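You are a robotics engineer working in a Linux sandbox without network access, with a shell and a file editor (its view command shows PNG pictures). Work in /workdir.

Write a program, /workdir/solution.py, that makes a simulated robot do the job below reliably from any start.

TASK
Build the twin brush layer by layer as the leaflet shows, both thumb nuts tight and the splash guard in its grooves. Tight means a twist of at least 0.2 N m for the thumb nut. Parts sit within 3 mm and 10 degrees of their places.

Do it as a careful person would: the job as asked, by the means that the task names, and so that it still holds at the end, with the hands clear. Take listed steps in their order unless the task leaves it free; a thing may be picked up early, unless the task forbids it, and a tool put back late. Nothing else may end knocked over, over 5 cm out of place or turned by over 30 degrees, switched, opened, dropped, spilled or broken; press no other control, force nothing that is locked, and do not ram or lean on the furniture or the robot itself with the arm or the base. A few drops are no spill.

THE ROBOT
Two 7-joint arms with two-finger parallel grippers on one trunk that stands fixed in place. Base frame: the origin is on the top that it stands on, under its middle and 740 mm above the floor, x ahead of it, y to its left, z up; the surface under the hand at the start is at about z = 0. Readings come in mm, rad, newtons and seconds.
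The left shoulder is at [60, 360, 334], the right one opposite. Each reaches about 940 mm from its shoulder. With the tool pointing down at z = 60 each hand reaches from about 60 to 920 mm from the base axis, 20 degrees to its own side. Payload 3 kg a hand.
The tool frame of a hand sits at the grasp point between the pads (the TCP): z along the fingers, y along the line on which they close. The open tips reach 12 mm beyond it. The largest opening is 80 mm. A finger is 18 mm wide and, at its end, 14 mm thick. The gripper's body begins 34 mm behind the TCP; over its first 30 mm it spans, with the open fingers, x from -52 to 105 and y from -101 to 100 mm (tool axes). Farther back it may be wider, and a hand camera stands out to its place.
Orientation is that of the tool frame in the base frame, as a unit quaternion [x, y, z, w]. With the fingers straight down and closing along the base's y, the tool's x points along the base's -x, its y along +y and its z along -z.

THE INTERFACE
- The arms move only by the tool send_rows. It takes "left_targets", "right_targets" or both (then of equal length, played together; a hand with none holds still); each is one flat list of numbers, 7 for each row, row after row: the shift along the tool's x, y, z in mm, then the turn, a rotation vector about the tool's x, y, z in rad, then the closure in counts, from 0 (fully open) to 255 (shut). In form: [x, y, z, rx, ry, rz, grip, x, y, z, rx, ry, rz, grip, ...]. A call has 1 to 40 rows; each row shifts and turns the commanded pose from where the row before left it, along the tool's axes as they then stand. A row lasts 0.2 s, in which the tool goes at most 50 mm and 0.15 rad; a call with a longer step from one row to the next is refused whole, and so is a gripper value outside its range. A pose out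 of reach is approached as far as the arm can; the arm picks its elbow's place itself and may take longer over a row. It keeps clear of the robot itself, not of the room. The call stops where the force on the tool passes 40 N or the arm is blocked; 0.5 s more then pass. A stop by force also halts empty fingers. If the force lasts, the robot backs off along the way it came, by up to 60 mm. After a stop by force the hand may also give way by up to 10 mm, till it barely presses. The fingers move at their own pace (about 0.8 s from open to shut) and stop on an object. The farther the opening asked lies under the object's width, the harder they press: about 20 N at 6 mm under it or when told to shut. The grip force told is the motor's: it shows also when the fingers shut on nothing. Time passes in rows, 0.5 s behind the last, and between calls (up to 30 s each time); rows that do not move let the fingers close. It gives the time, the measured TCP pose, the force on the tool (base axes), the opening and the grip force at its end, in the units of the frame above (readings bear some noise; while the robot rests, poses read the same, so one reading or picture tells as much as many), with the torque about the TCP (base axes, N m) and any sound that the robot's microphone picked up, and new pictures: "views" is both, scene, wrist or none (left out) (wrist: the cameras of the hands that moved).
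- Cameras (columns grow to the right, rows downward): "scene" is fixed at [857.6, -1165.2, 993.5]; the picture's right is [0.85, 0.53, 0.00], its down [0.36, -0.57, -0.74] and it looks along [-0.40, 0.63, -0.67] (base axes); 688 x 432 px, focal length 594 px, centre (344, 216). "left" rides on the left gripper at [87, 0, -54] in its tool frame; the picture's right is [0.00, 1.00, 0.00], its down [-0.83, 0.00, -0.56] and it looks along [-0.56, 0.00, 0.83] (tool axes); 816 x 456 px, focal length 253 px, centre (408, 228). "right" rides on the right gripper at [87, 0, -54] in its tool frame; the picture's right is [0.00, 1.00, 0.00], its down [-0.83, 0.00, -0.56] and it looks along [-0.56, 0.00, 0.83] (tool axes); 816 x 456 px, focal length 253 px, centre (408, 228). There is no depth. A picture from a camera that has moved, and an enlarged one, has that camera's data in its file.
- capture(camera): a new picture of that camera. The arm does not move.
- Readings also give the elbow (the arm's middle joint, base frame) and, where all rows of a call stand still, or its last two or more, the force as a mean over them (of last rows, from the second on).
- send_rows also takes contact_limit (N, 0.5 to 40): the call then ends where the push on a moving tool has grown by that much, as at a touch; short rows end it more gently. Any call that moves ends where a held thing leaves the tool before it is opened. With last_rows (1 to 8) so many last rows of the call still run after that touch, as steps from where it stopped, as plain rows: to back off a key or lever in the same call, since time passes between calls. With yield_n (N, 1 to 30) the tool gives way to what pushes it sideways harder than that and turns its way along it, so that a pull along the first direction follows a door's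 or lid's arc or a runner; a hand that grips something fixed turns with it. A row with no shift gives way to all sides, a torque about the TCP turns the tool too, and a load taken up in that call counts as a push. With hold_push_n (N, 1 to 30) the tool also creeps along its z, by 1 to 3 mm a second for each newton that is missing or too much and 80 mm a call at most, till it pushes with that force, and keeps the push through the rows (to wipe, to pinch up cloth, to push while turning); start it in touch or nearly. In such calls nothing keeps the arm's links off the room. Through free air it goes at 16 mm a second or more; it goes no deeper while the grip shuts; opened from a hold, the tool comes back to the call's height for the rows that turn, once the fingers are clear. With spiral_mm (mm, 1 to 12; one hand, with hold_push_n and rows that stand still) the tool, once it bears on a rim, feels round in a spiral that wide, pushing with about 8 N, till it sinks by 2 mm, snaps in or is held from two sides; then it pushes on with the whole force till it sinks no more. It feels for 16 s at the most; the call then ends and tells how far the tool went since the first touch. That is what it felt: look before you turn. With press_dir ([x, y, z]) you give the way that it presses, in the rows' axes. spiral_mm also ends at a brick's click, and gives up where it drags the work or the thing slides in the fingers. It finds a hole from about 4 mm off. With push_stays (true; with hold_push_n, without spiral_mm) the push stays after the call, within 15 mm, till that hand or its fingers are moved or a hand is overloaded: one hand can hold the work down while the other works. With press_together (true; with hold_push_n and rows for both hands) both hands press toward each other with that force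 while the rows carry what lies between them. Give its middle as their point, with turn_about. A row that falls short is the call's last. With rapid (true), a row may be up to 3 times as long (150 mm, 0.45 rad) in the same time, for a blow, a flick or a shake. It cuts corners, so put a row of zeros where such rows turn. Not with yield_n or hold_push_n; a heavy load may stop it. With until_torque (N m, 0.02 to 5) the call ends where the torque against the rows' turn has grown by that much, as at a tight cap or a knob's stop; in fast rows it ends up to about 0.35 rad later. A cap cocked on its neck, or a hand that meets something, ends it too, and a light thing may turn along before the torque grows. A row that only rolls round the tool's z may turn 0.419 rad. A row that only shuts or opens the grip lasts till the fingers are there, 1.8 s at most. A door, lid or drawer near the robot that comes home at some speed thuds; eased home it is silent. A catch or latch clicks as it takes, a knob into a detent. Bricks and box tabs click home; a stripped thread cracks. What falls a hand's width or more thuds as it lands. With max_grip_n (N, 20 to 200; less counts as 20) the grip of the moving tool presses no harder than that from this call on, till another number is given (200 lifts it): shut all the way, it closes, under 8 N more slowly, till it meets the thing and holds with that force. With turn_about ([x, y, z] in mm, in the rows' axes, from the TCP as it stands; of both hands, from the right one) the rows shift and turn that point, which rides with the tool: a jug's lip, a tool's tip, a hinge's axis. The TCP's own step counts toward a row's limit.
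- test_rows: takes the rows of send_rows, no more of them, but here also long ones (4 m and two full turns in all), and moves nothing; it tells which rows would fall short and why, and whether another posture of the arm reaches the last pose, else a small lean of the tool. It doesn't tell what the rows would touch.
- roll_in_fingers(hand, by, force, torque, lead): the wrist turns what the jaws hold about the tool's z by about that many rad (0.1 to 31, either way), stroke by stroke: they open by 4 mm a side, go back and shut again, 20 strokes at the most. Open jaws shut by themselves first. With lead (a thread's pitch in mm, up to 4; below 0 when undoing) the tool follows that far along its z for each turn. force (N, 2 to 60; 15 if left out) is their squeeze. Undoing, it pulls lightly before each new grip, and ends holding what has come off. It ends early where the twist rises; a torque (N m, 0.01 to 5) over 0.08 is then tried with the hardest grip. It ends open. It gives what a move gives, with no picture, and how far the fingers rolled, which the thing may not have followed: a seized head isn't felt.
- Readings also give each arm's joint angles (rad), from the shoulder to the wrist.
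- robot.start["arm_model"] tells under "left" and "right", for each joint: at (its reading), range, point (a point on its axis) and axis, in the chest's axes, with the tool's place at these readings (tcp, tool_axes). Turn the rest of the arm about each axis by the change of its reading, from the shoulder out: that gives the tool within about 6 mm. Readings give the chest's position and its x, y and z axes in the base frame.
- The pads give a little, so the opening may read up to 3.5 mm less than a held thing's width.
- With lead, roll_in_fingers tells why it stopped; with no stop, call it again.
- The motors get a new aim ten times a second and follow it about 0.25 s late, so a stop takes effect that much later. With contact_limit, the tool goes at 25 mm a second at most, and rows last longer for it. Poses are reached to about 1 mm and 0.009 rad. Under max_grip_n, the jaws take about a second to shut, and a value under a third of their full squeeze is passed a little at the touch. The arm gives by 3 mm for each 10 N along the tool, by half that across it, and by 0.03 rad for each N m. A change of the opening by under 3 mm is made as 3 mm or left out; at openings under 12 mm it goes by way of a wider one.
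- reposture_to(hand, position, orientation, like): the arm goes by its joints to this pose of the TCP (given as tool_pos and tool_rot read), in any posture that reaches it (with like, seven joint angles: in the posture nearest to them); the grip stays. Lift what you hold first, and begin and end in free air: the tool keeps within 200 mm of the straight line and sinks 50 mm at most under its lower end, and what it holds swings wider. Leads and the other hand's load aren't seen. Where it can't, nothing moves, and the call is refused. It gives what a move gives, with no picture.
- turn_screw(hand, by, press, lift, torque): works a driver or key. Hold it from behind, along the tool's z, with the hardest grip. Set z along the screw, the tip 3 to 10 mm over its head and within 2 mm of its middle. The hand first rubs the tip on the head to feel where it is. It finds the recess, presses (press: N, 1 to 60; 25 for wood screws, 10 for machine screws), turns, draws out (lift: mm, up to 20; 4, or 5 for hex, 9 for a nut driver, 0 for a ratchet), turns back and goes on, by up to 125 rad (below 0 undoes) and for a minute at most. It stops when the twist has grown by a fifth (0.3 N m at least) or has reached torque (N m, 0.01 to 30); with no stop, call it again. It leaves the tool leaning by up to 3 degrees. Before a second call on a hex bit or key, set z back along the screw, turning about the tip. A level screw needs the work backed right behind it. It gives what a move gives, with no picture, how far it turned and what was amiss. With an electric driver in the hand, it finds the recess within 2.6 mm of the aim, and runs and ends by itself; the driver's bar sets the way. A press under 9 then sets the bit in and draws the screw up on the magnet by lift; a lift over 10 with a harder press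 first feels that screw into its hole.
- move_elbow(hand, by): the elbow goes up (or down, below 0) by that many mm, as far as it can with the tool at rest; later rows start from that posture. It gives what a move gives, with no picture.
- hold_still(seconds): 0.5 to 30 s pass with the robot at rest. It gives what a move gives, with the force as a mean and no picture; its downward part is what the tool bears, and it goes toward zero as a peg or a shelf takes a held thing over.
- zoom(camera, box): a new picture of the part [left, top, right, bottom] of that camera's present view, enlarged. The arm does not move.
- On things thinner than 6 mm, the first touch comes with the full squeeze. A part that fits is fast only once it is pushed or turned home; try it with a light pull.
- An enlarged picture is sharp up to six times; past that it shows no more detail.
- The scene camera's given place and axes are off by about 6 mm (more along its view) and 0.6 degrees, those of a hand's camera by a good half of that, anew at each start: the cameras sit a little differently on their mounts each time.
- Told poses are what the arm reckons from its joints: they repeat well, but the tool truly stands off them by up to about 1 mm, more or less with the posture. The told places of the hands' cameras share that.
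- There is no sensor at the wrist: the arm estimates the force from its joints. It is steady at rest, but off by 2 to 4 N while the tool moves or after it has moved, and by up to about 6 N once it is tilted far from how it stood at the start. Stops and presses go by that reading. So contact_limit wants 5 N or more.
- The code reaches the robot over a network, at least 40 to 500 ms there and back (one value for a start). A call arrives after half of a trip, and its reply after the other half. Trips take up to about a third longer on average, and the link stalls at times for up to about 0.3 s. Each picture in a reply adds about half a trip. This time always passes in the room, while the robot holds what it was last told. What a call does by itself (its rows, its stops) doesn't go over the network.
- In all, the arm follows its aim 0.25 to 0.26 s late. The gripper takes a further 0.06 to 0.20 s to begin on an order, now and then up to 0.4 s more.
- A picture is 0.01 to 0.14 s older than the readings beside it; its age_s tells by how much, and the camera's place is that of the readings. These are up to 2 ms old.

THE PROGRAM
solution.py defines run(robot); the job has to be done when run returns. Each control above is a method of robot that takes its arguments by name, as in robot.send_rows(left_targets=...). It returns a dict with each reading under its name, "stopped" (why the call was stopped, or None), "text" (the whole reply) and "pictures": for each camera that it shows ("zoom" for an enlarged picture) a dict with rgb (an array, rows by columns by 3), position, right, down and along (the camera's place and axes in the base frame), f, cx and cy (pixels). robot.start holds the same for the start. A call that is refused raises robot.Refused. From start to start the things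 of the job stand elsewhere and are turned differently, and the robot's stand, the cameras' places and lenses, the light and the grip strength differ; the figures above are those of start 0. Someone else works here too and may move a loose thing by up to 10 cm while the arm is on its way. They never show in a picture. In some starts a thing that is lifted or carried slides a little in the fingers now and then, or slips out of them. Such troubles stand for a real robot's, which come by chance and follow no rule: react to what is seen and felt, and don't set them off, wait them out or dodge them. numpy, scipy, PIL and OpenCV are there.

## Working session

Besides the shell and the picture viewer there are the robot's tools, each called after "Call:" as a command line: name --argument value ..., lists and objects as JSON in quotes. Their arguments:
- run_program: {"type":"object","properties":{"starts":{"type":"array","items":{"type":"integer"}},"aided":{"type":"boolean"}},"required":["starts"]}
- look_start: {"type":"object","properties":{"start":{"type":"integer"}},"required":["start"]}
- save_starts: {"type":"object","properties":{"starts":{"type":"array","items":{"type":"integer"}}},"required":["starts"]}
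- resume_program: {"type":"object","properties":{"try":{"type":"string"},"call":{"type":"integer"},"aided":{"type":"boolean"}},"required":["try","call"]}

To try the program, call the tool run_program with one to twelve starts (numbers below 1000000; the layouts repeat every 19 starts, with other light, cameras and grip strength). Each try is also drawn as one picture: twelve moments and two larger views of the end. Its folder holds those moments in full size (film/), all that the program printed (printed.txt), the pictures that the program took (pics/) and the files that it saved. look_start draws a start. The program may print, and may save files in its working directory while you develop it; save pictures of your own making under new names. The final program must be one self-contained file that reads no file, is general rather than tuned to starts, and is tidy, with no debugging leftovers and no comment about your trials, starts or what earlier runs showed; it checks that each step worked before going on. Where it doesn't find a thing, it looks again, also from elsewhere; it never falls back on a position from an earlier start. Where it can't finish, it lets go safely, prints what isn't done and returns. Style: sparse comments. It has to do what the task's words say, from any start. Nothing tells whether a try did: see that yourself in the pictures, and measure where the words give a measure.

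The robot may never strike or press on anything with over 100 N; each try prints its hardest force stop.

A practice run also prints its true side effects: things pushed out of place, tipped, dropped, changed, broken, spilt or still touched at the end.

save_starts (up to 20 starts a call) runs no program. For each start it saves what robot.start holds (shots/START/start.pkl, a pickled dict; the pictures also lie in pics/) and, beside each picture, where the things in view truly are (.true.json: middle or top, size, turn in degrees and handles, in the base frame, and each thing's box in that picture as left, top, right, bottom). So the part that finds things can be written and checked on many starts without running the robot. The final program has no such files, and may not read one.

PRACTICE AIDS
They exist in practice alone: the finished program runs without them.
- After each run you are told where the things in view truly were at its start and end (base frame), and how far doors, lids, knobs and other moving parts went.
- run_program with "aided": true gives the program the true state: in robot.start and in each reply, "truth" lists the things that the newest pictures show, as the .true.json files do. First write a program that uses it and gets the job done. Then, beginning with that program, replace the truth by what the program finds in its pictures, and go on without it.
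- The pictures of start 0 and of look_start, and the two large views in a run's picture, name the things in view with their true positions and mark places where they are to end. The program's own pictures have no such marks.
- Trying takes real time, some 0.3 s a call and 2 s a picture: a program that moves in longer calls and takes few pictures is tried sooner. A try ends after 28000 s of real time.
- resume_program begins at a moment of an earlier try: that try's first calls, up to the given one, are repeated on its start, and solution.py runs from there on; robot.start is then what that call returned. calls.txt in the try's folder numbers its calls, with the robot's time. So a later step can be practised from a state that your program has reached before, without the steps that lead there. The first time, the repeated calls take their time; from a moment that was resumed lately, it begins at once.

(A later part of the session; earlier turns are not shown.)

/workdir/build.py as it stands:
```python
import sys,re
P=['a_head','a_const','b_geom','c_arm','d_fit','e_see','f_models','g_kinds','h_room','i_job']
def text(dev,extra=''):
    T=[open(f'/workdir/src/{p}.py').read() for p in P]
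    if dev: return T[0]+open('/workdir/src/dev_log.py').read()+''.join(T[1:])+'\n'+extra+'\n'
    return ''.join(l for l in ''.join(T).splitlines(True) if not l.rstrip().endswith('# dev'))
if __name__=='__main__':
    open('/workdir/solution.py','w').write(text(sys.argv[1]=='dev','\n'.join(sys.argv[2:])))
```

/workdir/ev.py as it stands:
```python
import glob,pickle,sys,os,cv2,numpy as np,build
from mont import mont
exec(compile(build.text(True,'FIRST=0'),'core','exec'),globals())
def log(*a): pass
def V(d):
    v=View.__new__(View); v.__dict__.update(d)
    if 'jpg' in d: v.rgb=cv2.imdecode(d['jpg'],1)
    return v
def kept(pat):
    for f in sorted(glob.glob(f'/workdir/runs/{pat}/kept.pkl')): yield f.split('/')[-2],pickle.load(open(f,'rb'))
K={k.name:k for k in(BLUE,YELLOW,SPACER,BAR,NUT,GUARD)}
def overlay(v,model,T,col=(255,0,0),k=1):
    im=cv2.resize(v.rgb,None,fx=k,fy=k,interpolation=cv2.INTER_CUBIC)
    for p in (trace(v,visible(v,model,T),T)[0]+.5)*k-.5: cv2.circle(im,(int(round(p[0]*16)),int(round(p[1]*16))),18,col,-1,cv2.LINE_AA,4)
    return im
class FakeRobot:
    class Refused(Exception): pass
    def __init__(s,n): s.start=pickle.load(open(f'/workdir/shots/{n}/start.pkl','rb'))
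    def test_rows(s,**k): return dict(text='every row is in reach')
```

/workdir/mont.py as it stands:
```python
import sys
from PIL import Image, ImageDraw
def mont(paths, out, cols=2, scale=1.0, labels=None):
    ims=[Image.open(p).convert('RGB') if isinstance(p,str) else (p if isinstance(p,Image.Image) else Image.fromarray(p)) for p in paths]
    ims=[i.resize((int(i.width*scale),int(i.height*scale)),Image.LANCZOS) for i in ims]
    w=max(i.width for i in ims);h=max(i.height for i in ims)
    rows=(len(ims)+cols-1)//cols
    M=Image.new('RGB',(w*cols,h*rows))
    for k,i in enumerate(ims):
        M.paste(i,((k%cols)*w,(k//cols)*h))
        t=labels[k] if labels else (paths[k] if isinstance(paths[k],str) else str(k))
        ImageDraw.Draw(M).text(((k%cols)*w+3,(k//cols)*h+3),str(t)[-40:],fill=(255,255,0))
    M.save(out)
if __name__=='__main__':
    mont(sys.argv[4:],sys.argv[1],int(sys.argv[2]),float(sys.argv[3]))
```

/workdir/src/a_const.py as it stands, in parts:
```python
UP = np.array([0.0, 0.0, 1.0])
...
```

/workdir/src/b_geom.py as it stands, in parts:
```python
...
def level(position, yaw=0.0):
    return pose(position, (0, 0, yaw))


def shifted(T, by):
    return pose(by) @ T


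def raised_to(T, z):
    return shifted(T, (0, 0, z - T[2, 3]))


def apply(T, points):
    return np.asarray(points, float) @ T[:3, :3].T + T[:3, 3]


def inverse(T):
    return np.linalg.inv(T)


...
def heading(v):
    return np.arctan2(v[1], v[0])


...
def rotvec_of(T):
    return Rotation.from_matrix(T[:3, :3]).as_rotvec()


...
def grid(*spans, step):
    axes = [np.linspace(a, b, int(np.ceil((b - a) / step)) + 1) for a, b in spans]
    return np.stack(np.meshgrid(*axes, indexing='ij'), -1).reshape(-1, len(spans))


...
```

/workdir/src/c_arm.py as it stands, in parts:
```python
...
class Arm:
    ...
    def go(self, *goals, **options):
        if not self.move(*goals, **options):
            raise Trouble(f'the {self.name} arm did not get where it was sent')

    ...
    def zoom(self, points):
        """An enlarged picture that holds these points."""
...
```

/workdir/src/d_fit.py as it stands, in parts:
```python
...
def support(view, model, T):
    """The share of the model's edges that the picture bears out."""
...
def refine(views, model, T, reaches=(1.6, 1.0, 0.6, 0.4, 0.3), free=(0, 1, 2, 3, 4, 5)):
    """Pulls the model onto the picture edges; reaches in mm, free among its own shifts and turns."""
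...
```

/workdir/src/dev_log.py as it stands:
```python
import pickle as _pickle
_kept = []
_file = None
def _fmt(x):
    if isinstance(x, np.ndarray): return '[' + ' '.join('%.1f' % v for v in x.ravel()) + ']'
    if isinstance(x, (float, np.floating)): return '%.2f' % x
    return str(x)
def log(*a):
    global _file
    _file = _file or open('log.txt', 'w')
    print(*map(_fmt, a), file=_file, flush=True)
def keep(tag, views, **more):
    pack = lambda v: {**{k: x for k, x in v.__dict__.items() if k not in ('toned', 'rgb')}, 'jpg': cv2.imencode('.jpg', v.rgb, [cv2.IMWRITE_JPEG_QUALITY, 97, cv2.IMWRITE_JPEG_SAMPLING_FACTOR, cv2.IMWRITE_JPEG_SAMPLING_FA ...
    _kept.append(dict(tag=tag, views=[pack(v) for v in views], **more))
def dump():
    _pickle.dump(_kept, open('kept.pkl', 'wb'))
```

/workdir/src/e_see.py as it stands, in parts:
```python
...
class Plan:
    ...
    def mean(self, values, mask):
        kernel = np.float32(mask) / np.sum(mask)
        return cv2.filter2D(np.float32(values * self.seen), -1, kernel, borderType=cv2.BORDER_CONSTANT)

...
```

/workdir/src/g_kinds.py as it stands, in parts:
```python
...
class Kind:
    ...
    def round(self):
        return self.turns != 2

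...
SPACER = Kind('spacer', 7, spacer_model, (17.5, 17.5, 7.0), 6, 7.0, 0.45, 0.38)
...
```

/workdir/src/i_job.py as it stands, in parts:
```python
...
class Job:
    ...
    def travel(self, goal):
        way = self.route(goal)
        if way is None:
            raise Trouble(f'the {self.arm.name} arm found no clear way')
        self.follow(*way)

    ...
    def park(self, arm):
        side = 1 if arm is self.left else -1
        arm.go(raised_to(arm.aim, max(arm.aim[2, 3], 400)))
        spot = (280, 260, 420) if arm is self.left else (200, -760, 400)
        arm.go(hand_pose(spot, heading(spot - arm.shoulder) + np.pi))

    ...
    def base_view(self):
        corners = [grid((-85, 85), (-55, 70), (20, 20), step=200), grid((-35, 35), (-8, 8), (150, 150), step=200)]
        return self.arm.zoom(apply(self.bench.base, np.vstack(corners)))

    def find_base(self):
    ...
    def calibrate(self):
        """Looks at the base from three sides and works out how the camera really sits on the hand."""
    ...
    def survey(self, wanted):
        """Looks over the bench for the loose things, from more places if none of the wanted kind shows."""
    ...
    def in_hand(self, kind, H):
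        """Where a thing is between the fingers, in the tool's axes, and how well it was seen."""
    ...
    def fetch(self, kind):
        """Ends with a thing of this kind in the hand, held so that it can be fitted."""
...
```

```bash
cd /workdir && tail -n 14 runs/014_start17/log.txt | cut -c1-600; echo ======; tail -n 34 runs/014_start5/log.txt | cut -c1-200; echo =====; grep -n STOPPED -A1 -B3 runs/014_start8/log.txt | cut -c1-300;  sed -n '/STEP bridge/,$p' runs/014_start8/log.txt | cut -c1-700
```

```text
put down [625.0 -458.6 9.0] [0.2 -0.7 -0.2] [0.6 -1.0 2.9]
STEP blue ring [-26.0 0.0 32.0] 78.20
examine blue ring 0.69 [386.6 -78.2 17.3] 0.23
grasp [386.6 -78.2 24.3] roll -97.02 tilt 0.23 rel -0.00 fold 357.94 room 3.59
STOPPED [0.0 -0.3 -7.1] [-0.3 -0.7 0.8] stopped in row 7 (right hand): the force on the tool changed by as much as was asked; the commanded pose now lies on the row's line, as far along as the tool got
NOT ARRIVED [[387.0, -78.0, 200.0], [632.0, -511.0, 330.0]] [632.5 -513.3 328.0] time: 95.4
left_tool_pos: [279.9, 260.2, 419.5]
left_tool_rot: [0.212, 0.977, 0.0, -0.001]
left_ft_force: [0.6, -0.8, 0.4]
left_torque: [0.01, 0.01, 0.02]
left_opening: 80.1
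left_finger_force: 0.1
left_joint angles: [0.572, -1.058, -0.096, 2.669, -0.084, 1.531, 0.103]
left_elbow: [-133.0, 494.0, 561
======
put down [631.7 -435.6 9.0] [-0.4 0.1 -0.2] [-1.0 -0.1 0.5]
examine spacer 0.76 [630.3 -435.0 16.2] 0.27
grasp [630.3 -435.0 23.2] roll 108.75 tilt 0.27 rel 0.00 fold 499.08 room 5.00
gripped 33.50 [44.5]
in hand spacer 0.68 [2.4 0.7 6.5] change [3.0 0.7 -0.7] [-0.2 0.1 0.2]
in hand spacer 0.69 [2.4 0.7 6.5] change [0.0 -0.0 0.0] [-0.0 -0.1 0.0]
   stage 160.90 [-0.9 0.4 160.8] [0.1 0.0 -0.1] [-1.1 -1.4 1.2] True
   stage 156.90 [-0.0 0.0 157.2] [0.1 0.0 -0.1] [0.1 0.1 -0.7] True
   stage 140.80 [0.5 0.3 140.5] [-0.2 -0.0 0.2] [-0.5 0.3 -0.2] True
   stage 133.80 [0.1 0.1 134.0] [-0.2 -0.0 0.2] [0.4 0.1 0.3] True
   stage 129.80 [-0.0 0.2 130.0] [0.2 0.1 -0.2] [1.5 0.9 0.1] True
   stage 116.00 [0.8 -1.4 116.7] [-0.1 -0.3 0.0] [4.9 -2.2 1.7] True
released None 
base 0.79 [-0.5 0.3] -45.25
STEP bridge bar [0.0 0.0 127.5] 494.40
examine bridge bar 0.81 [553.5 -510.5 13.2] 0.32
grasp [553.5 -510.5 23.0] roll 76.52 tilt 0.32 rel 0.00 fold 441.53 room 5.00
gripped 25.00 [44.9]
in hand bridge bar 0.62 [2.0 0.6 9.3] change [2.7 0.6 -0.8] [-0.1 0.4 0.2]
in hand bridge bar 0.67 [2.3 0.6 9.3] change [0.2 -0.0 0.1] [0.1 -0.3 0.1]
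   stage 158.40 [-0.1 0.2 158.7] [0.0 -0.1 0.1] [0.4 -1.1 1.0] True
   stage 154.40 [0.3 -0.8 153.8] [0.1 -0.0 -0.4] [0.1 0.3 0.6] True
   stage 138.30 [0.0 0.2 150.6] [-0.1 -0.1 -0.4] [0.4 -0.3 0.2] False
base 0.50 [0.3 -0.2] -45.29
in hand bridge bar 0.67 [2.3 0.6 9.3] change [0.0 0.0 -0.0] [-0.1 0.0 -0.0]
   stage 158.40 [-0.4 0.4 158.4] [-0.0 -0.1 0.2] [1.0 -1.0 0.1] True
   stage 154.40 [0.3 -0.5 154.5] [0.0 0.0 0.2] [0.2 -1.1 0.0] True
   stage 138.30 [1.1 -0.4 150.8] [-0.0 -0.1 0.2] [0.4 -0.8 -0.1] False
base 0.51 [0.1 -0.2] -45.26
in hand bridge bar 0.67 [2.3 0.6 9.3] change [0.0 0.0 -0.0] [0.0 0.0 -0.0]
   stage 158.40 [-0.2 -0.4 158.4] [0.3 -0.2 0.2] [0.2 -1.2 0.0] True
   stage 154.40 [0.5 -0.3 154.6] [0.4 -0.1 0.1] [-0.1 0.3 0.6] True
   stage 138.30 [1.0 0.4 150.9] [0.1 0.1 0.1] [0.0 0.1 1.2] False
base 0.52 [-0.4 0.2] -45.31
=====
12-STEP blue ring [-26.0 0.0 32.0] 77.60
13-examine blue ring 0.82 [324.6 -154.6 16.7] 0.80
14-grasp [324.7 -154.5 23.7] roll -94.05 tilt 0.80 rel 0.00 fold 269.95 room 5.00
15:STOPPED [0.4 -0.2 -9.2] [-0.7 -0.5 2.5] stopped in row 7 (right hand): the force on the tool changed by as much as was asked; the commanded pose now lies on the row's line, as far along as the tool got
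16-guard fits [0.26, 0.33, 0.66]
STEP bridge bar [0.0 0.0 127.5] 491.50
examine bridge bar 0.82 [527.4 -477.5 12.6] 2.15
grasp [527.7 -477.2 24.1] roll -90.87 tilt 2.15 rel -0.00 fold 410.45 room 5.00
gripped 25.20 [37.2]
in hand bridge bar 0.67 [1.3 -0.8 10.2] change [1.1 -0.8 -0.5] [-2.0 0.5 0.1]
   stage 158.40 [0.4 0.9 158.8] [-0.0 -0.1 0.1] [-0.7 -1.1 -1.0] True
   stage 154.40 [-0.3 -0.2 154.0] [0.0 -0.0 0.1] [-0.7 0.2 0.4] True
   stage 138.30 [-0.1 -0.3 138.6] [0.0 -0.0 0.1] [1.0 0.0 0.1] True
   stage 131.30 [0.0 -0.1 131.7] [-0.0 -0.1 0.1] [-0.2 -0.6 -0.5] True
   stage 127.50 [-0.1 -0.0 127.1] [0.2 0.4 0.1] [0.1 -1.0 -0.1] True
released None 
base 0.76 [-0.0 -0.1] -44.93
STEP thumb nut [-26.0 0.0 141.0] 513.10
examine thumb nut 0.74 [732.3 -352.7 17.9] 0.57
grasp [732.3 -352.7 25.9] roll -101.86 tilt 0.57 rel 0.00 fold 591.26 room 5.00
gripped 24.80 [37.7]
in hand thumb nut 0.74 [1.6 -0.9 7.6] change [1.1 -0.9 -0.2] [-0.3 0.9 0.0]
   stage 164.90 [-0.2 0.4 164.9] [-0.0 -0.1 -0.0] [-0.4 0.0 0.0] True
   stage 161.90 [0.4 -0.0 161.8] [-0.1 0.0 -0.0] [0.1 -0.3 0.3] True
   stage 158.90 [0.5 -0.1 159.0] [-0.1 0.0 -0.0] [0.9 -1.1 -0.9] True
   stage 156.90 [-0.5 0.6 156.6] [-0.1 -0.1 -0.0] [0.6 -0.9 -0.4] True
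   stage 149.90 [0.1 -0.7 153.7] [0.5 0.3 -0.0] [0.9 -0.2 -1.0] False
roll [410.7 -232.2 158.3] time: 593.2
left_tool_pos: [280.4, 259.9, 420.5]
left_tool_rot: [0.212, 0.977, 0.002, 0.0]
left_ft_force: [-0.6, 0.5, -0.7]
left_mean force: [-0.62, 0.55, -0.74]
left_torque: [-0.15, -0.09, 0.0]
left_opening: 80.0
left_finger_force: 0.0
left_joint angles: [0.581, -1.056, -0.099, 2.665, -0.089, 1.532, 0.108]
left_elbow: [-131.9, 496.0, 561.0]
right_tool_pos: [410.7, -232.2, 158.3]
right_tool_rot: [ ['chest axes', 'chest position', 'fingers rolled', 'left_elbow', 'left_finger_force', 'left_ft_force', 'left_joint angles', 'left_mean force', 'left_opening', 'left_tool_pos', 'left_tool_rot', 'left_torque', 'pictures', 'right_elbow', 'right_finger_force', 'right_ft_force', 'right_joint angles', 'right_mean force', 'right_opening', 'right_tool_pos', 'right_tool_rot', 'right_torque', 'stopped', 'strokes', 'text', 'time', 'truth']
roll [410.2 -232.1 154.3] time: 655.7
left_tool_pos: [280.4, 259.9, 420.5]
left_tool_rot: [0.212, 0.977, 0.002, 0.0]
left_ft_force: [-0.7, 0.6, -0.8]
left_mean force: [-0.69, 0.6, -0.85]
left_torque: [-0.14, -0.1, 0.0]
left_opening: 80.0
left_finger_force: 0.0
left_joint angles: [0.581, -1.056, -0.099, 2.665, -0.089, 1.532, 0.108]
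left_elbow: [-131.9, 496.0, 561.0]
right_tool_pos: [410.2, -232.1, 154.3]
right_tool_rot: [0. 
roll [409.9 -231.9 151.8] time: 721.1
left_tool_pos: [280.4, 259.9, 420.5]
left_tool_rot: [0.212, 0.977, 0.002, 0.0]
left_ft_force: [-0.8, 0.5, -0.8]
left_mean force: [-0.81, 0.58, -0.79]
left_torque: [-0.15, -0.1, -0.01]
left_opening: 80.0
left_finger_force: 0.1
left_joint angles: [0.581, -1.056, -0.099, 2.665, -0.089, 1.532, 0.108]
left_elbow: [-131.9, 496.0, 561.0]
right_tool_pos: [409.9, -231.9, 151.8]
right_tool_rot:  
roll [409.5 -231.6 149.9] time: 791.9
left_tool_pos: [280.4, 259.9, 420.5]
left_tool_rot: [0.212, 0.977, 0.002, 0.0]
left_ft_force: [-0.9, 0.6, -0.9]
left_mean force: [-0.92, 0.56, -0.84]
left_torque: [-0.15, -0.14, -0.01]
left_opening: 80.0
left_finger_force: 0.1
left_joint angles: [0.581, -1.056, -0.099, 2.665, -0.089, 1.532, 0.106]
left_elbow: [-131.9, 496.0, 561.0]
right_tool_pos: [409.5, -231.6, 149.9]
right_tool_rot: 
base 0.74 [-0.3 0.4] -45.48
STEP thumb nut [26.0 0.0 141.0] 794.20
examine thumb nut 0.80 [223.7 43.2 18.5] 0.36
grasp [223.8 43.2 29.1] roll -67.93 tilt 23.74 rel -24.00 fold 313.24 room 1.25
gripped 25.00 [38.0]
in hand thumb nut 0.86 [4.4 -1.1 11.3] change [-0.5 -1.1 0.9] [0.3 -0.3 -0.1]
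put down [499.0 -502.4 9.0] [-0.8 -0.5 -0.0] [0.2 0.6 0.2]
examine thumb nut 0.80 [499.7 -502.7 17.6] 0.67
grasp [499.6 -502.8 25.6] roll -60.75 tilt 0.67 rel 0.00 fold 386.49 room 5.00
gripped 25.00 [37.5]
in hand thumb nut 0.74 [1.3 -0.9 6.7] change [1.1 -0.9 -0.5] [0.5 -0.3 -0.0]
   stage 164.90 [-0.4 0.2 164.4] [-0.1 0.1 0.0] [-0.9 -0.3 -0.7] True
   stage 161.90 [-0.2 0.3 161.8] [-0.1 -0.0 0.0] [0.1 -0.6 0.6] True
   stage 158.90 [-0.2 0.5 159.6] [0.0 0.1 0.0] [0.7 -1.3 -0.6] True
   stage 156.90 [-0.1 -0.6 156.5] [0.4 -0.1 0.0] [0.3 0.4 -0.4] True
   stage 149.90 [-0.1 -0.4 152.7] [0.1 -0.0 0.0] [-0.4 1.5 -1.3] False
roll [446.2 -268.8 156.5] time: 902.5
left_tool_pos: [280.4, 259.9, 420.5]
left_tool_rot: [0.212, 0.977, 0.002, 0.0]
left_ft_force: [-0.7, 1.0, -0.4]
left_mean force: [-0.64, 0.95, -0.2]
left_torque: [-0.13, -0.01, -0.12]
left_opening: 80.0
left_finger_force: 0.1
left_joint angles: [0.579, -1.056, -0.098, 2.665, -0.087, 1.532, 0.106]
left_elbow: [-131.8, 494.9, 561.0]
right_tool_pos: [446.2, -268.8, 156.5]
right_tool_rot:  ['chest axes', 'chest position', 'fingers rolled', 'left_elbow', 'left_finger_force', 'left_ft_force', 'left_joint angles', 'left_mean force', 'left_opening', 'left_tool_pos', 'left_tool_rot', 'left_torque', 'pictures', 'right_elbow', 'right_finger_force', 'right_ft_force', 'right_joint angles', 'right_mean force', 'right_opening', 'right_tool_pos', 'right_tool_rot', 'right_torque', 'stopped', 'strokes', 'text', 'time', 'truth']
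roll [446.6 -269.1 152.4] time: 966.8
left_tool_pos: [280.3, 260.0, 420.5]
left_tool_rot: [0.212, 0.977, 0.002, 0.0]
left_ft_force: [-0.8, 1.5, -1.7]
left_mean force: [-0.92, 1.62, -1.77]
left_torque: [-0.26, -0.01, 0.05]
left_opening: 80.0
left_finger_force: 0.0
left_joint angles: [0.578, -1.056, -0.098, 2.665, -0.087, 1.532, 0.105]
left_elbow: [-131.8, 494.9, 561.0]
right_tool_pos: [446.6, -269.1, 152.4]
right_tool_rot:  
roll [445.8 -269.4 150.1] time: 1035.7
left_tool_pos: [280.4, 259.9, 420.5]
left_tool_rot: [0.212, 0.977, 0.002, 0.0]
left_ft_force: [-2.0, 1.7, -0.3]
left_mean force: [-2.0, 1.67, -0.33]
left_torque: [-0.21, -0.24, 0.01]
left_opening: 80.0
left_finger_force: 0.0
left_joint angles: [0.578, -1.056, -0.096, 2.665, -0.087, 1.532, 0.105]
left_elbow: [-131.8, 494.9, 561.0]
right_tool_pos: [445.8, -269.4, 150.1]
right_tool_rot:  
roll [445.7 -269.4 150.3] time: 1108.1
left_tool_pos: [280.4, 259.9, 420.5]
left_tool_rot: [0.212, 0.977, 0.002, 0.0]
left_ft_force: [0.3, 2.0, -1.0]
left_mean force: [0.21, 2.02, -0.94]
left_torque: [-0.18, -0.11, -0.05]
left_opening: 80.0
left_finger_force: 0.0
left_joint angles: [0.576, -1.056, -0.096, 2.665, -0.086, 1.532, 0.105]
left_elbow: [-132.0, 494.0, 560.9]
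right_tool_pos: [445.7, -269.4, 150.3]
right_tool_rot:  
base 0.67 [-0.5 -0.7] -45.62
STEP splash guard [0.0 50.3 75.0] 1111.70
```

```bash
cd /workdir && cat > s.py <<'EOF'
from ev import *
ims=[]
for name,ks in kept('014_start[58]'):
    for k in ks:
        if k['tag']!='entry': continue
        v=V(k['views'][0]); B=k['base']; m=partial(base_model,built=k['built'])
        T3=refine([v],m,B,free=(0,1,2)); T2=refine([v],m,B,free=(0,1))
        ax=v.camera[:3,0]; yaw=heading(np.cross(ax,UP)); R=level((0,0,0),yaw)[:3,:3]
        print(name,k['kind'][:4],'yaw %4.0f'%np.degrees(yaw),'H',k['H'][:3,3].round(1),'base3',(R.T@(T3-B)[:3,3]).round(1),'%.2f'%support(v,m,T3),'base2',(R.T@(T2-B)[:3,3]).round(1),'%.2f'%support(v,m,T2))
        if name.endswith('5') and k['built']>110: ims.append(overlay(v,m,T3))
mont(ims[-5:-1],'v/a.png',2,0.9)
EOF
python3 s.py; sed -n 16,18p runs/014_start8/log.txt | cut -c1-300
```

```text
014_start5 blue yaw  -24 H [1.  0.7 6.8] base3 [ 0.7 -0.  -0.1] 0.62 base2 [ 0.6 -0.   0. ] 0.62
014_start5 spac yaw  -22 H [0.  0.7 6.5] base3 [-0.1  0.2  0.1] 0.68 base2 [-0.1  0.2  0. ] 0.69
014_start5 spac yaw   -0 H [0.1 0.8 8.5] base3 [ 0.2 -0.4 -0.2] 0.61 base2 [ 0.1 -0.4  0. ] 0.61
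014_start5 yell yaw  -11 H [0.1 0.7 6.6] base3 [0.  0.3 0.2] 0.73 base2 [0.1 0.4 0. ] 0.73
014_start5 blue yaw  -25 H [-0.1  0.7  5.8] base3 [ 0.4 -0.4 -0.1] 0.58 base2 [ 0.3 -0.4  0. ] 0.58
014_start5 spac yaw  -46 H [0.4 0.7 6.4] base3 [-0.3 -0.1  0. ] 0.70 base2 [-0.3 -0.1  0. ] 0.70
014_start5 spac yaw   -4 H [-0.1  0.7  6.4] base3 [ 0.4 -0.2 -0.3] 0.59 base2 [ 0.1 -0.2  0. ] 0.59
014_start5 yell yaw  -25 H [0.7 0.7 6.6] base3 [-0.2  0.3  0. ] 0.73 base2 [-0.2  0.3  0. ] 0.73
014_start5 blue yaw  -12 H [-0.2  0.7  6.1] base3 [ 0.4 -0.3 -0.3] 0.57 base2 [ 0.3 -0.3  0. ] 0.57
014_start5 spac yaw  -18 H [-0.9  0.7  7.4] base3 [0.3 0.5 0.1] 0.70 base2 [0.4 0.5 0. ] 0.70
014_start5 spac yaw  124 H [-1.7  0.7  8.2] base3 [-0.4  0.2  0.3] 0.67 base2 [-0.3  0.2  0. ] 0.66
014_start5 yell yaw   98 H [1.7 0.7 6.8] base3 [ 0.7 -0.  -0.4] 0.58 base2 [0.5 0.1 0. ] 0.57
014_start5 blue yaw  -17 H [-2.   0.7  6.8] base3 [-0.3 -0.3  0.3] 0.60 base2 [-0.  -0.4  0. ] 0.60
014_start5 spac yaw  107 H [2.4 0.7 6.5] base3 [0.1 0.1 0.3] 0.57 base2 [0.2 0.1 0. ] 0.56
014_start5 brid yaw  135 H [2.3 0.6 9.3] base3 [-0.3  0.2  0.3] 0.52 base2 [-0.2  0.2  0. ] 0.52
014_start5 brid yaw  135 H [2.3 0.6 9.3] base3 [ 0.2 -0.  -0.1] 0.55 base2 [0.1 0.  0. ] 0.54
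014_start5 brid yaw  135 H [2.3 0.6 9.3] base3 [-0.2  0.   0.6] 0.52 base2 [-0.  -0.1  0. ] 0.51
014_start8 blue yaw   83 H [-1.9 -1.1  7. ] base3 [-0.1  0.2  0.6] 0.65 base2 [ 0.3 -0.   0. ] 0.62
014_start8 spac yaw   75 H [-0.6 -1.   7.2] base3 [0.2 0.1 0. ] 0.63 base2 [0.3 0.1 0. ] 0.63
014_start8 spac yaw  105 H [-0.6 -1.1  9. ] base3 [-0.1  0.1  0.5] 0.66 base2 [0.1 0.  0. ] 0.65
014_start8 yell yaw  118 H [-1.4 -1.   7.5] base3 [-0.   0.3  0.4] 0.58 base2 [0.1 0.2 0. ] 0.57
014_start8 blue yaw   95 H [-1.6 -1.1  6.9] base3 [ 0.1 -0.   0. ] 0.64 base2 [ 0.1 -0.   0. ] 0.64
014_start8 spac yaw   87 H [-1.1 -1.   7.2] base3 [ 0.5 -0.   0. ] 0.61 base2 [ 0.5 -0.   0. ] 0.61
014_start8 spac yaw   98 H [-2.  -1.   7.2] base3 [-0.1 -0.3 -0. ] 0.62 base2 [-0.1 -0.3  0. ] 0.62
014_start8 yell yaw  -33 H [-4.9 -1.  10.4] base3 [ 0.1 -0.3 -0.2] 0.52 base2 [ 0.1 -0.3  0. ] 0.51
014_start8 blue yaw  120 H [-0.1 -1.1  6.3] base3 [ 0.3 -0.1  0.5] 0.67 base2 [ 0.4 -0.2  0. ] 0.65
014_start8 spac yaw   11 H [-0.3 -0.9  7. ] base3 [-0.2 -0.5 -0.2] 0.59 base2 [-0.4 -0.5  0. ] 0.59
014_start8 spac yaw   18 H [-0.5 -1.   7.1] base3 [ 0.2 -0.3 -0.2] 0.58 base2 [ 0.  -0.3  0. ] 0.57
014_start8 yell yaw  -24 H [-3.3 -1.   9.1] base3 [-0.3 -0.2 -0. ] 0.62 base2 [-0.4 -0.2  0. ] 0.62
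014_start8 blue yaw  -16 H [ 0.7 -1.   7.2] base3 [0.  0.1 0.6] 0.64 base2 [0.3 0.1 0. ] 0.59
014_start8 spac yaw  -39 H [-3.8 -1.   9.3] base3 [-0.2 -0.1 -0.1] 0.49 base2 [-0.2 -0.1  0. ] 0.50
014_start8 brid yaw  -45 H [ 1.3 -0.8 10.2] base3 [ 0.1 -0.   0.3] 0.54 base2 [0.1 0.  0. ] 0.54
guard fits [0.26, 0.33, 0.66]
survey [('blu', 368, -437, 7), ('blu', 274, -69, 16), ('blu', 366, -104, 16), ('blu', 166, -195, 16), ('yel', 295, -366, 7), ('yel', 545, -339, 16), ('yel', 269, -267, 16), ('bri', 526, -475, 20), ('thu', 223, 44, 18), ('thu', 733, -354, 18), ('spa', 654, -335, 16), ('spa', 607, -285, 16), ('spa', 3
STEP blue ring [-26.0 0.0 32.0] 106.40
```

View /workdir/v/a.png

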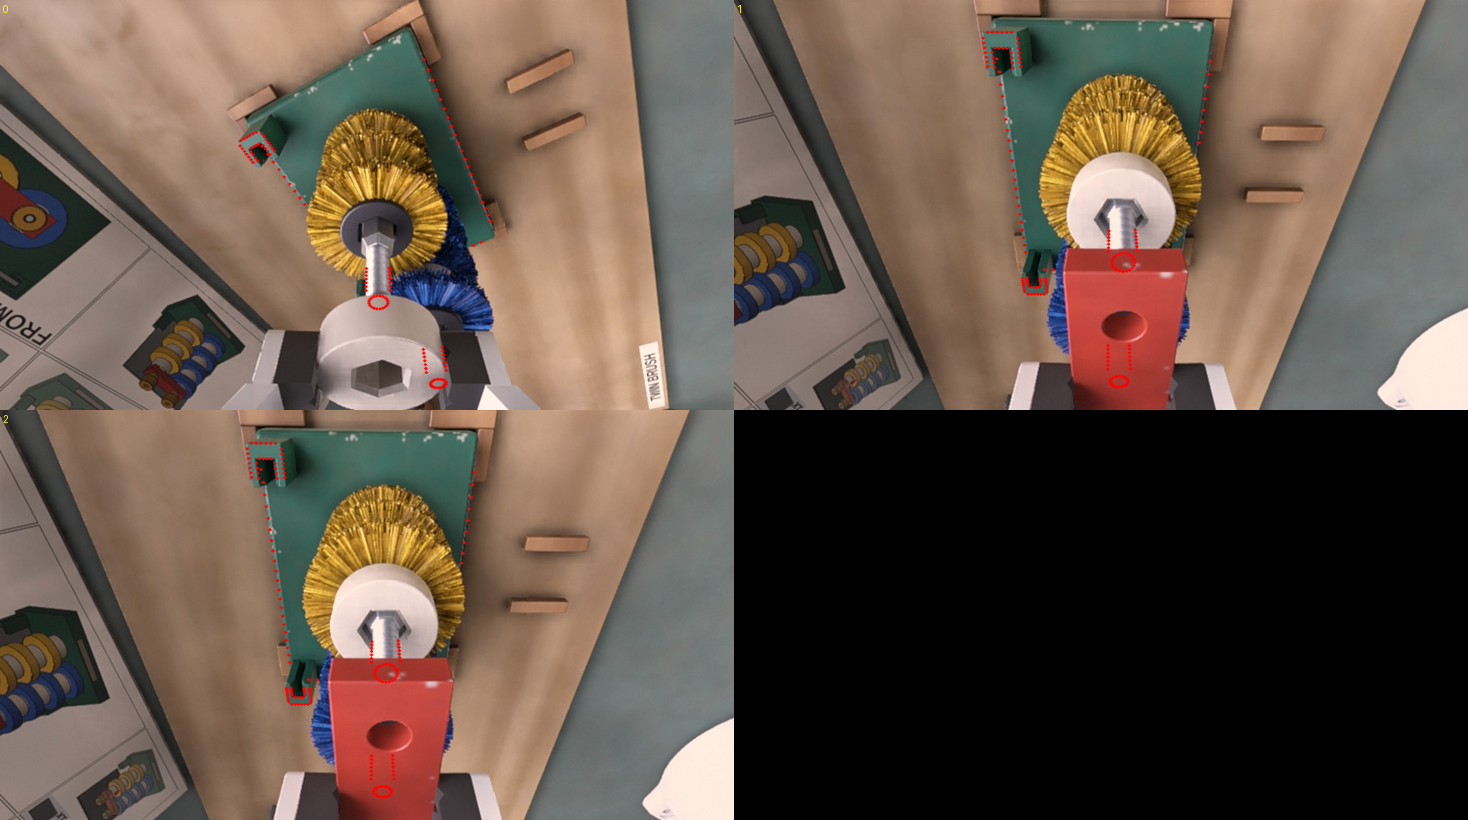

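```bash
cd /workdir && cat > src/x_roll.py <<'EOF'
def run(robot):
    J = Job(robot); arm = J.arm
    J.park(J.left); arm.go(raised_to(arm.aim, 400)); J.find_base(); J.calibrate(); J.survey(SPACER)
    J.fetch(SPACER)
    J.travel(raised_to(J.hub, 190))
    rng = np.random.default_rng(0)
    for roll in (-130, -65, 0, 65, 130):
        T = raised_to(J.hub, 175) @ level((0, 0, 0), -np.radians(roll))
        arm.go(T)
        J.held.pose = J.in_hand(SPACER, J.held.pose)[0]
        errs = []
        for k in range(5):
            arm.go(shifted(T, rng.uniform(-2, 2, 3)))
            r = robot.capture(camera='right')
            due = (arm.pose @ J.held.pose)[:3, 3]
            c = min((np.array(t['centre'], float) for t in r['truth']), key=lambda c: np.linalg.norm(c - due))
            errs.append(c - due)
        v = J.base_view(); T3 = refine([v], base_model, J.bench.base, free=(0, 1, 2)); T6 = refine([v], base_model, J.bench.base)
        log('ROLL', roll, 'last truth', c, 'truth-belief', np.mean(errs, 0), 'base seen', T3[:3, 3], T6[:3, 3], np.degrees(rotvec_of(T6 @ inverse(J.bench.base))))
        keep('roll', [v, arm.zoom(apply(arm.pose, grid((-20, 20), (-45, 45), (-30, 15), step=100)))], roll=roll, H=J.held.pose, base=J.bench.base)
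    dump()
EOF
python3 build.py dev "$(cat src/x_roll.py)"; cat > s.py <<'EOF'
from ev import *
ims=[]
for name,ks in kept('014_start8'):
    for k in ks:
        if k['tag']=='rolled': ims.append(V(k['views'][0]).rgb)
mont(ims,'v/a.png',4,0.45)
EOF
python3 s.py
```

```text
(no output)
```

Call:
run_program --starts '[5,17]' --aided true

```text
start 5: the program ran to its end; ended at 108 s after 104 calls; force stops 0; side effects: tr spacer6 is still touched; picture: runs/015_start5/film.png
truly, at the start (base frame, mm): blue brush ring middle [450.0, -405.0, 16.0], turned -42.0 degrees; spacer middle [596.0, -405.0, 16.0], turned -45.0 degrees; yellow brush ring middle [438.0, -546.0, 7.0], turned -110.0 degrees; spacer middle [462.0, -134.0, 16.0], turned -19.0 degrees; blue brush ring middle [390.0, -74.0, 16.0], turned 148.0 degrees; spacer middle [513.0, -164.0, 16.0], turned -42.0 degrees; yellow brush ring middle [520.0, -356.0, 16.0], turned 18.0 degrees; spacer middle [322.0, 53.0, 16.0], turned 9.0 degrees; blue brush ring middle [248.0, -257.0, 16.0], turned 66.0 degrees; spacer middle [609.0, -289.0, 16.0], turned 123.0 degrees; yellow brush ring middle [477.0, -640.0, 7.0], turned 150.0 degrees; spacer middle [126.0, -40.0, 16.0], turned -113.0 degrees; blue brush ring middle [260.0, -109.0, 16.0], turned -22.0 degrees; spacer middle [694.0, -568.0, 16.0], turned -41.0 degrees; bridge bar middle [357.0, -322.0, 21.0], turned -45.0 degrees; splash guard middle [283.0, 35.0, 59.0], turned -45.0 degrees
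truly, at the end (base frame, mm): blue brush ring middle [450.0, -405.0, 16.0], turned -42.0 degrees; spacer middle [596.0, -405.0, 16.0], turned -45.0 degrees; yellow brush ring middle [438.0, -546.0, 7.0], turned -110.0 degrees; spacer middle [462.0, -134.0, 16.0], turned -19.0 degrees; blue brush ring middle [390.0, -74.0, 16.0], turned 148.0 degrees; spacer middle [513.0, -164.0, 16.0], turned -42.0 degrees; yellow brush ring middle [520.0, -356.0, 16.0], turned 18.0 degrees; spacer middle [322.0, 53.0, 16.0], turned 9.0 degrees; blue brush ring middle [248.0, -257.0, 16.0], turned 66.0 degrees; spacer middle [609.0, -289.0, 16.0], turned 123.0 degrees; yellow brush ring middle [477.0, -640.0, 7.0], turned 150.0 degrees; spacer middle [126.0, -40.0, 16.0], turned -113.0 degrees; blue brush ring middle [260.0, -109.0, 16.0], turned -22.0 degrees; spacer middle [426.0, -249.0, 168.0], turned 94.0 degrees; bridge bar middle [357.0, -322.0, 21.0], turned -45.0 degrees; splash guard middle [283.0, 35.0, 59.0], turned -45.0 degrees

start 17: the program ran to its end; ended at 102 s after 104 calls; force stops 0; side effects: tr spacer6 is still touched; picture: runs/015_start17/film.png
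truly, at the start (base frame, mm): blue brush ring middle [201.0, -246.0, 14.0], turned -32.0 degrees; spacer middle [626.0, -342.0, 16.0], turned -21.0 degrees; yellow brush ring middle [417.0, -457.0, 15.0], turned 29.0 degrees; spacer middle [463.0, -114.0, 16.0], turned 123.0 degrees; blue brush ring middle [389.0, -79.0, 16.0], turned -161.0 degrees; spacer middle [549.0, -192.0, 16.0], turned 112.0 degrees; yellow brush ring middle [522.0, -334.0, 16.0], turned -149.0 degrees; spacer middle [329.0, 80.0, 16.0], turned -116.0 degrees; blue brush ring middle [76.0, -206.0, 7.0], turned -26.0 degrees; spacer middle [608.0, -279.0, 16.0], turned -70.0 degrees; yellow brush ring middle [503.0, -499.0, 16.0], turned -59.0 degrees; spacer middle [115.0, -42.0, 16.0], turned -49.0 degrees; blue brush ring middle [171.0, 34.0, 16.0], turned -106.0 degrees; spacer middle [578.0, -593.0, 16.0], turned 73.0 degrees; bridge bar middle [357.0, -322.0, 21.0], turned -45.0 degrees; splash guard middle [283.0, 35.0, 59.0], turned -45.0 degrees
truly, at the end (base frame, mm): blue brush ring middle [201.0, -246.0, 14.0], turned -32.0 degrees; spacer middle [626.0, -342.0, 16.0], turned -20.0 degrees; yellow brush ring middle [417.0, -457.0, 15.0], turned 29.0 degrees; spacer middle [463.0, -114.0, 16.0], turned 123.0 degrees; blue brush ring middle [389.0, -79.0, 16.0], turned -161.0 degrees; spacer middle [549.0, -192.0, 16.0], turned 112.0 degrees; yellow brush ring middle [522.0, -334.0, 16.0], turned -149.0 degrees; spacer middle [329.0, 80.0, 16.0], turned -116.0 degrees; blue brush ring middle [76.0, -206.0, 7.0], turned -26.0 degrees; spacer middle [608.0, -279.0, 16.0], turned -69.0 degrees; yellow brush ring middle [503.0, -499.0, 16.0], turned -59.0 degrees; spacer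 middle [115.0, -42.0, 16.0], turned -48.0 degrees; blue brush ring middle [171.0, 34.0, 16.0], turned -106.0 degrees; spacer middle [425.0, -248.0, 167.0], turned -152.0 degrees; bridge bar middle [357.0, -322.0, 21.0], turned -45.0 degrees; splash guard middle [283.0, 35.0, 59.0], turned -45.0 degrees
```

View /workdir/v/a.png

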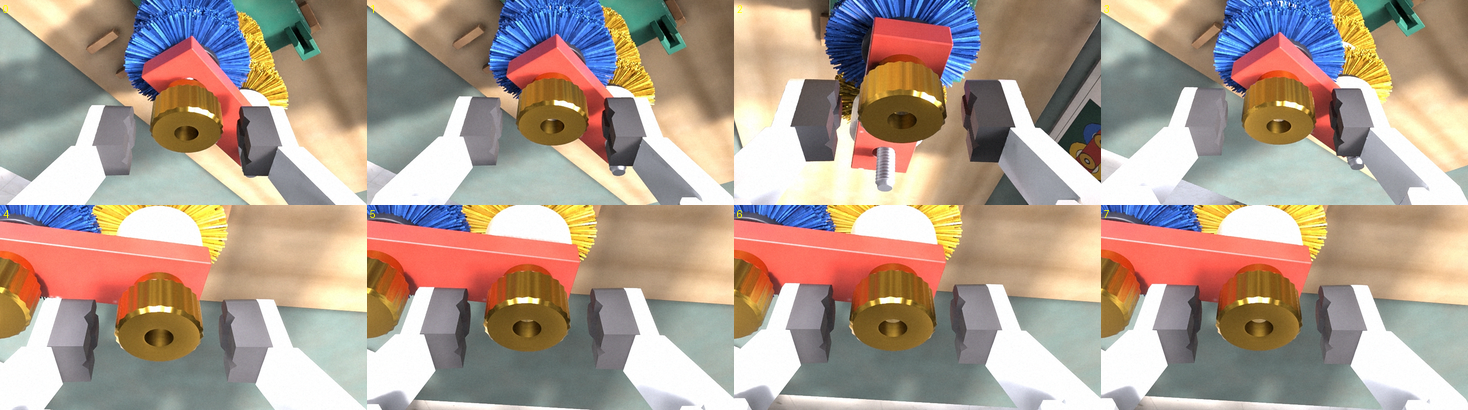

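```bash
cd /workdir && grep -h -e ROLL -e calib -e 'in hand' -e grasp runs/015_start*/log.txt
```

```text
calibrated [0.7 -0.8 1.1] [-0.1 0.2 0.1] [426.2 -249.9] -44.82
grasp [577.0 -591.6 23.0] roll 35.39 tilt 0.40 rel 0.00 fold 490.33 room 5.00
in hand spacer 0.68 [0.7 0.7 7.5] change [1.0 0.7 -0.4] [-0.5 -0.4 0.3]
ROLL -130 last truth [428.0 -253.0 168.0] truth-belief [0.0 -1.8 -0.2] base seen [426.4 -250.1 -0.0] [426.6 -250.1 -0.3] [0.1 -0.2 -0.0]
in hand spacer 0.71 [0.6 0.7 7.6] change [-0.1 0.0 0.1] [0.1 -0.2 -0.0]
ROLL -65 last truth [428.0 -249.0 168.0] truth-belief [1.2 -0.7 -0.0] base seen [426.3 -250.0 0.2] [426.2 -250.0 0.2] [0.0 0.1 -0.1]
in hand spacer 0.64 [0.8 0.6 7.4] change [0.2 -0.1 -0.2] [0.1 0.7 -0.1]
ROLL 0 last truth [427.0 -250.0 167.0] truth-belief [1.5 1.0 -0.1] base seen [426.3 -250.1 0.2] [426.2 -250.1 0.1] [0.0 0.1 0.1]
in hand spacer 0.65 [0.8 0.7 7.4] change [-0.1 0.1 0.0] [0.6 -0.3 0.5]
ROLL 65 last truth [427.0 -250.0 166.0] truth-belief [-0.2 1.7 -0.1] base seen [426.2 -250.1 0.2] [426.1 -249.9 0.2] [0.1 0.1 0.0]
in hand spacer 0.66 [0.7 0.7 7.5] change [-0.1 -0.0 0.1] [-0.1 -0.3 -0.5]
ROLL 130 last truth [425.0 -248.0 167.0] truth-belief [-1.5 0.2 -0.2] base seen [426.2 -249.9 0.2] [426.1 -249.8 0.3] [0.1 0.1 -0.1]
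calibrated [-2.5 -2.7 -3.1] [0.2 -0.2 -0.0] [426.2 -250.5] -45.31
grasp [692.0 -567.4 23.7] roll 29.43 tilt 0.72 rel 0.00 fold 588.71 room 5.00
in hand spacer 0.64 [1.8 0.6 6.1] change [1.6 0.6 -0.5] [-0.5 -0.0 0.1]
ROLL -130 last truth [428.0 -252.0 169.0] truth-belief [0.2 -1.6 -0.9] base seen [426.1 -250.7 0.1] [426.5 -250.6 -0.4] [0.2 -0.2 -0.1]
in hand spacer 0.61 [1.8 0.6 6.1] change [-0.0 -0.0 -0.0] [0.3 0.4 -0.3]
ROLL -65 last truth [428.0 -250.0 169.0] truth-belief [1.6 -0.8 -1.0] base seen [426.1 -250.4 0.2] [426.3 -250.3 0.2] [0.0 -0.1 -0.2]
in hand spacer 0.64 [1.7 0.7 6.1] change [-0.1 0.0 0.1] [-0.1 0.0 0.2]
ROLL 0 last truth [427.0 -251.0 167.0] truth-belief [1.4 1.2 -1.1] base seen [426.1 -250.7 0.6] [426.0 -250.5 0.7] [0.1 0.0 0.1]
in hand spacer 0.65 [1.6 0.7 6.3] change [-0.2 0.0 0.2] [0.3 -1.2 0.1]
ROLL 65 last truth [428.0 -252.0 166.0] truth-belief [-0.1 1.4 -0.7] base seen [426.2 -250.8 0.4] [426.2 -250.6 0.4] [0.1 0.0 -0.0]
in hand spacer 0.61 [2.0 0.6 6.0] change [0.4 -0.0 -0.3] [-0.2 0.9 0.1]
ROLL 130 last truth [426.0 -249.0 168.0] truth-belief [-1.5 0.3 -1.3] base seen [426.5 -250.7 0.5] [426.4 -250.6 0.4] [0.1 0.0 -0.1]
```

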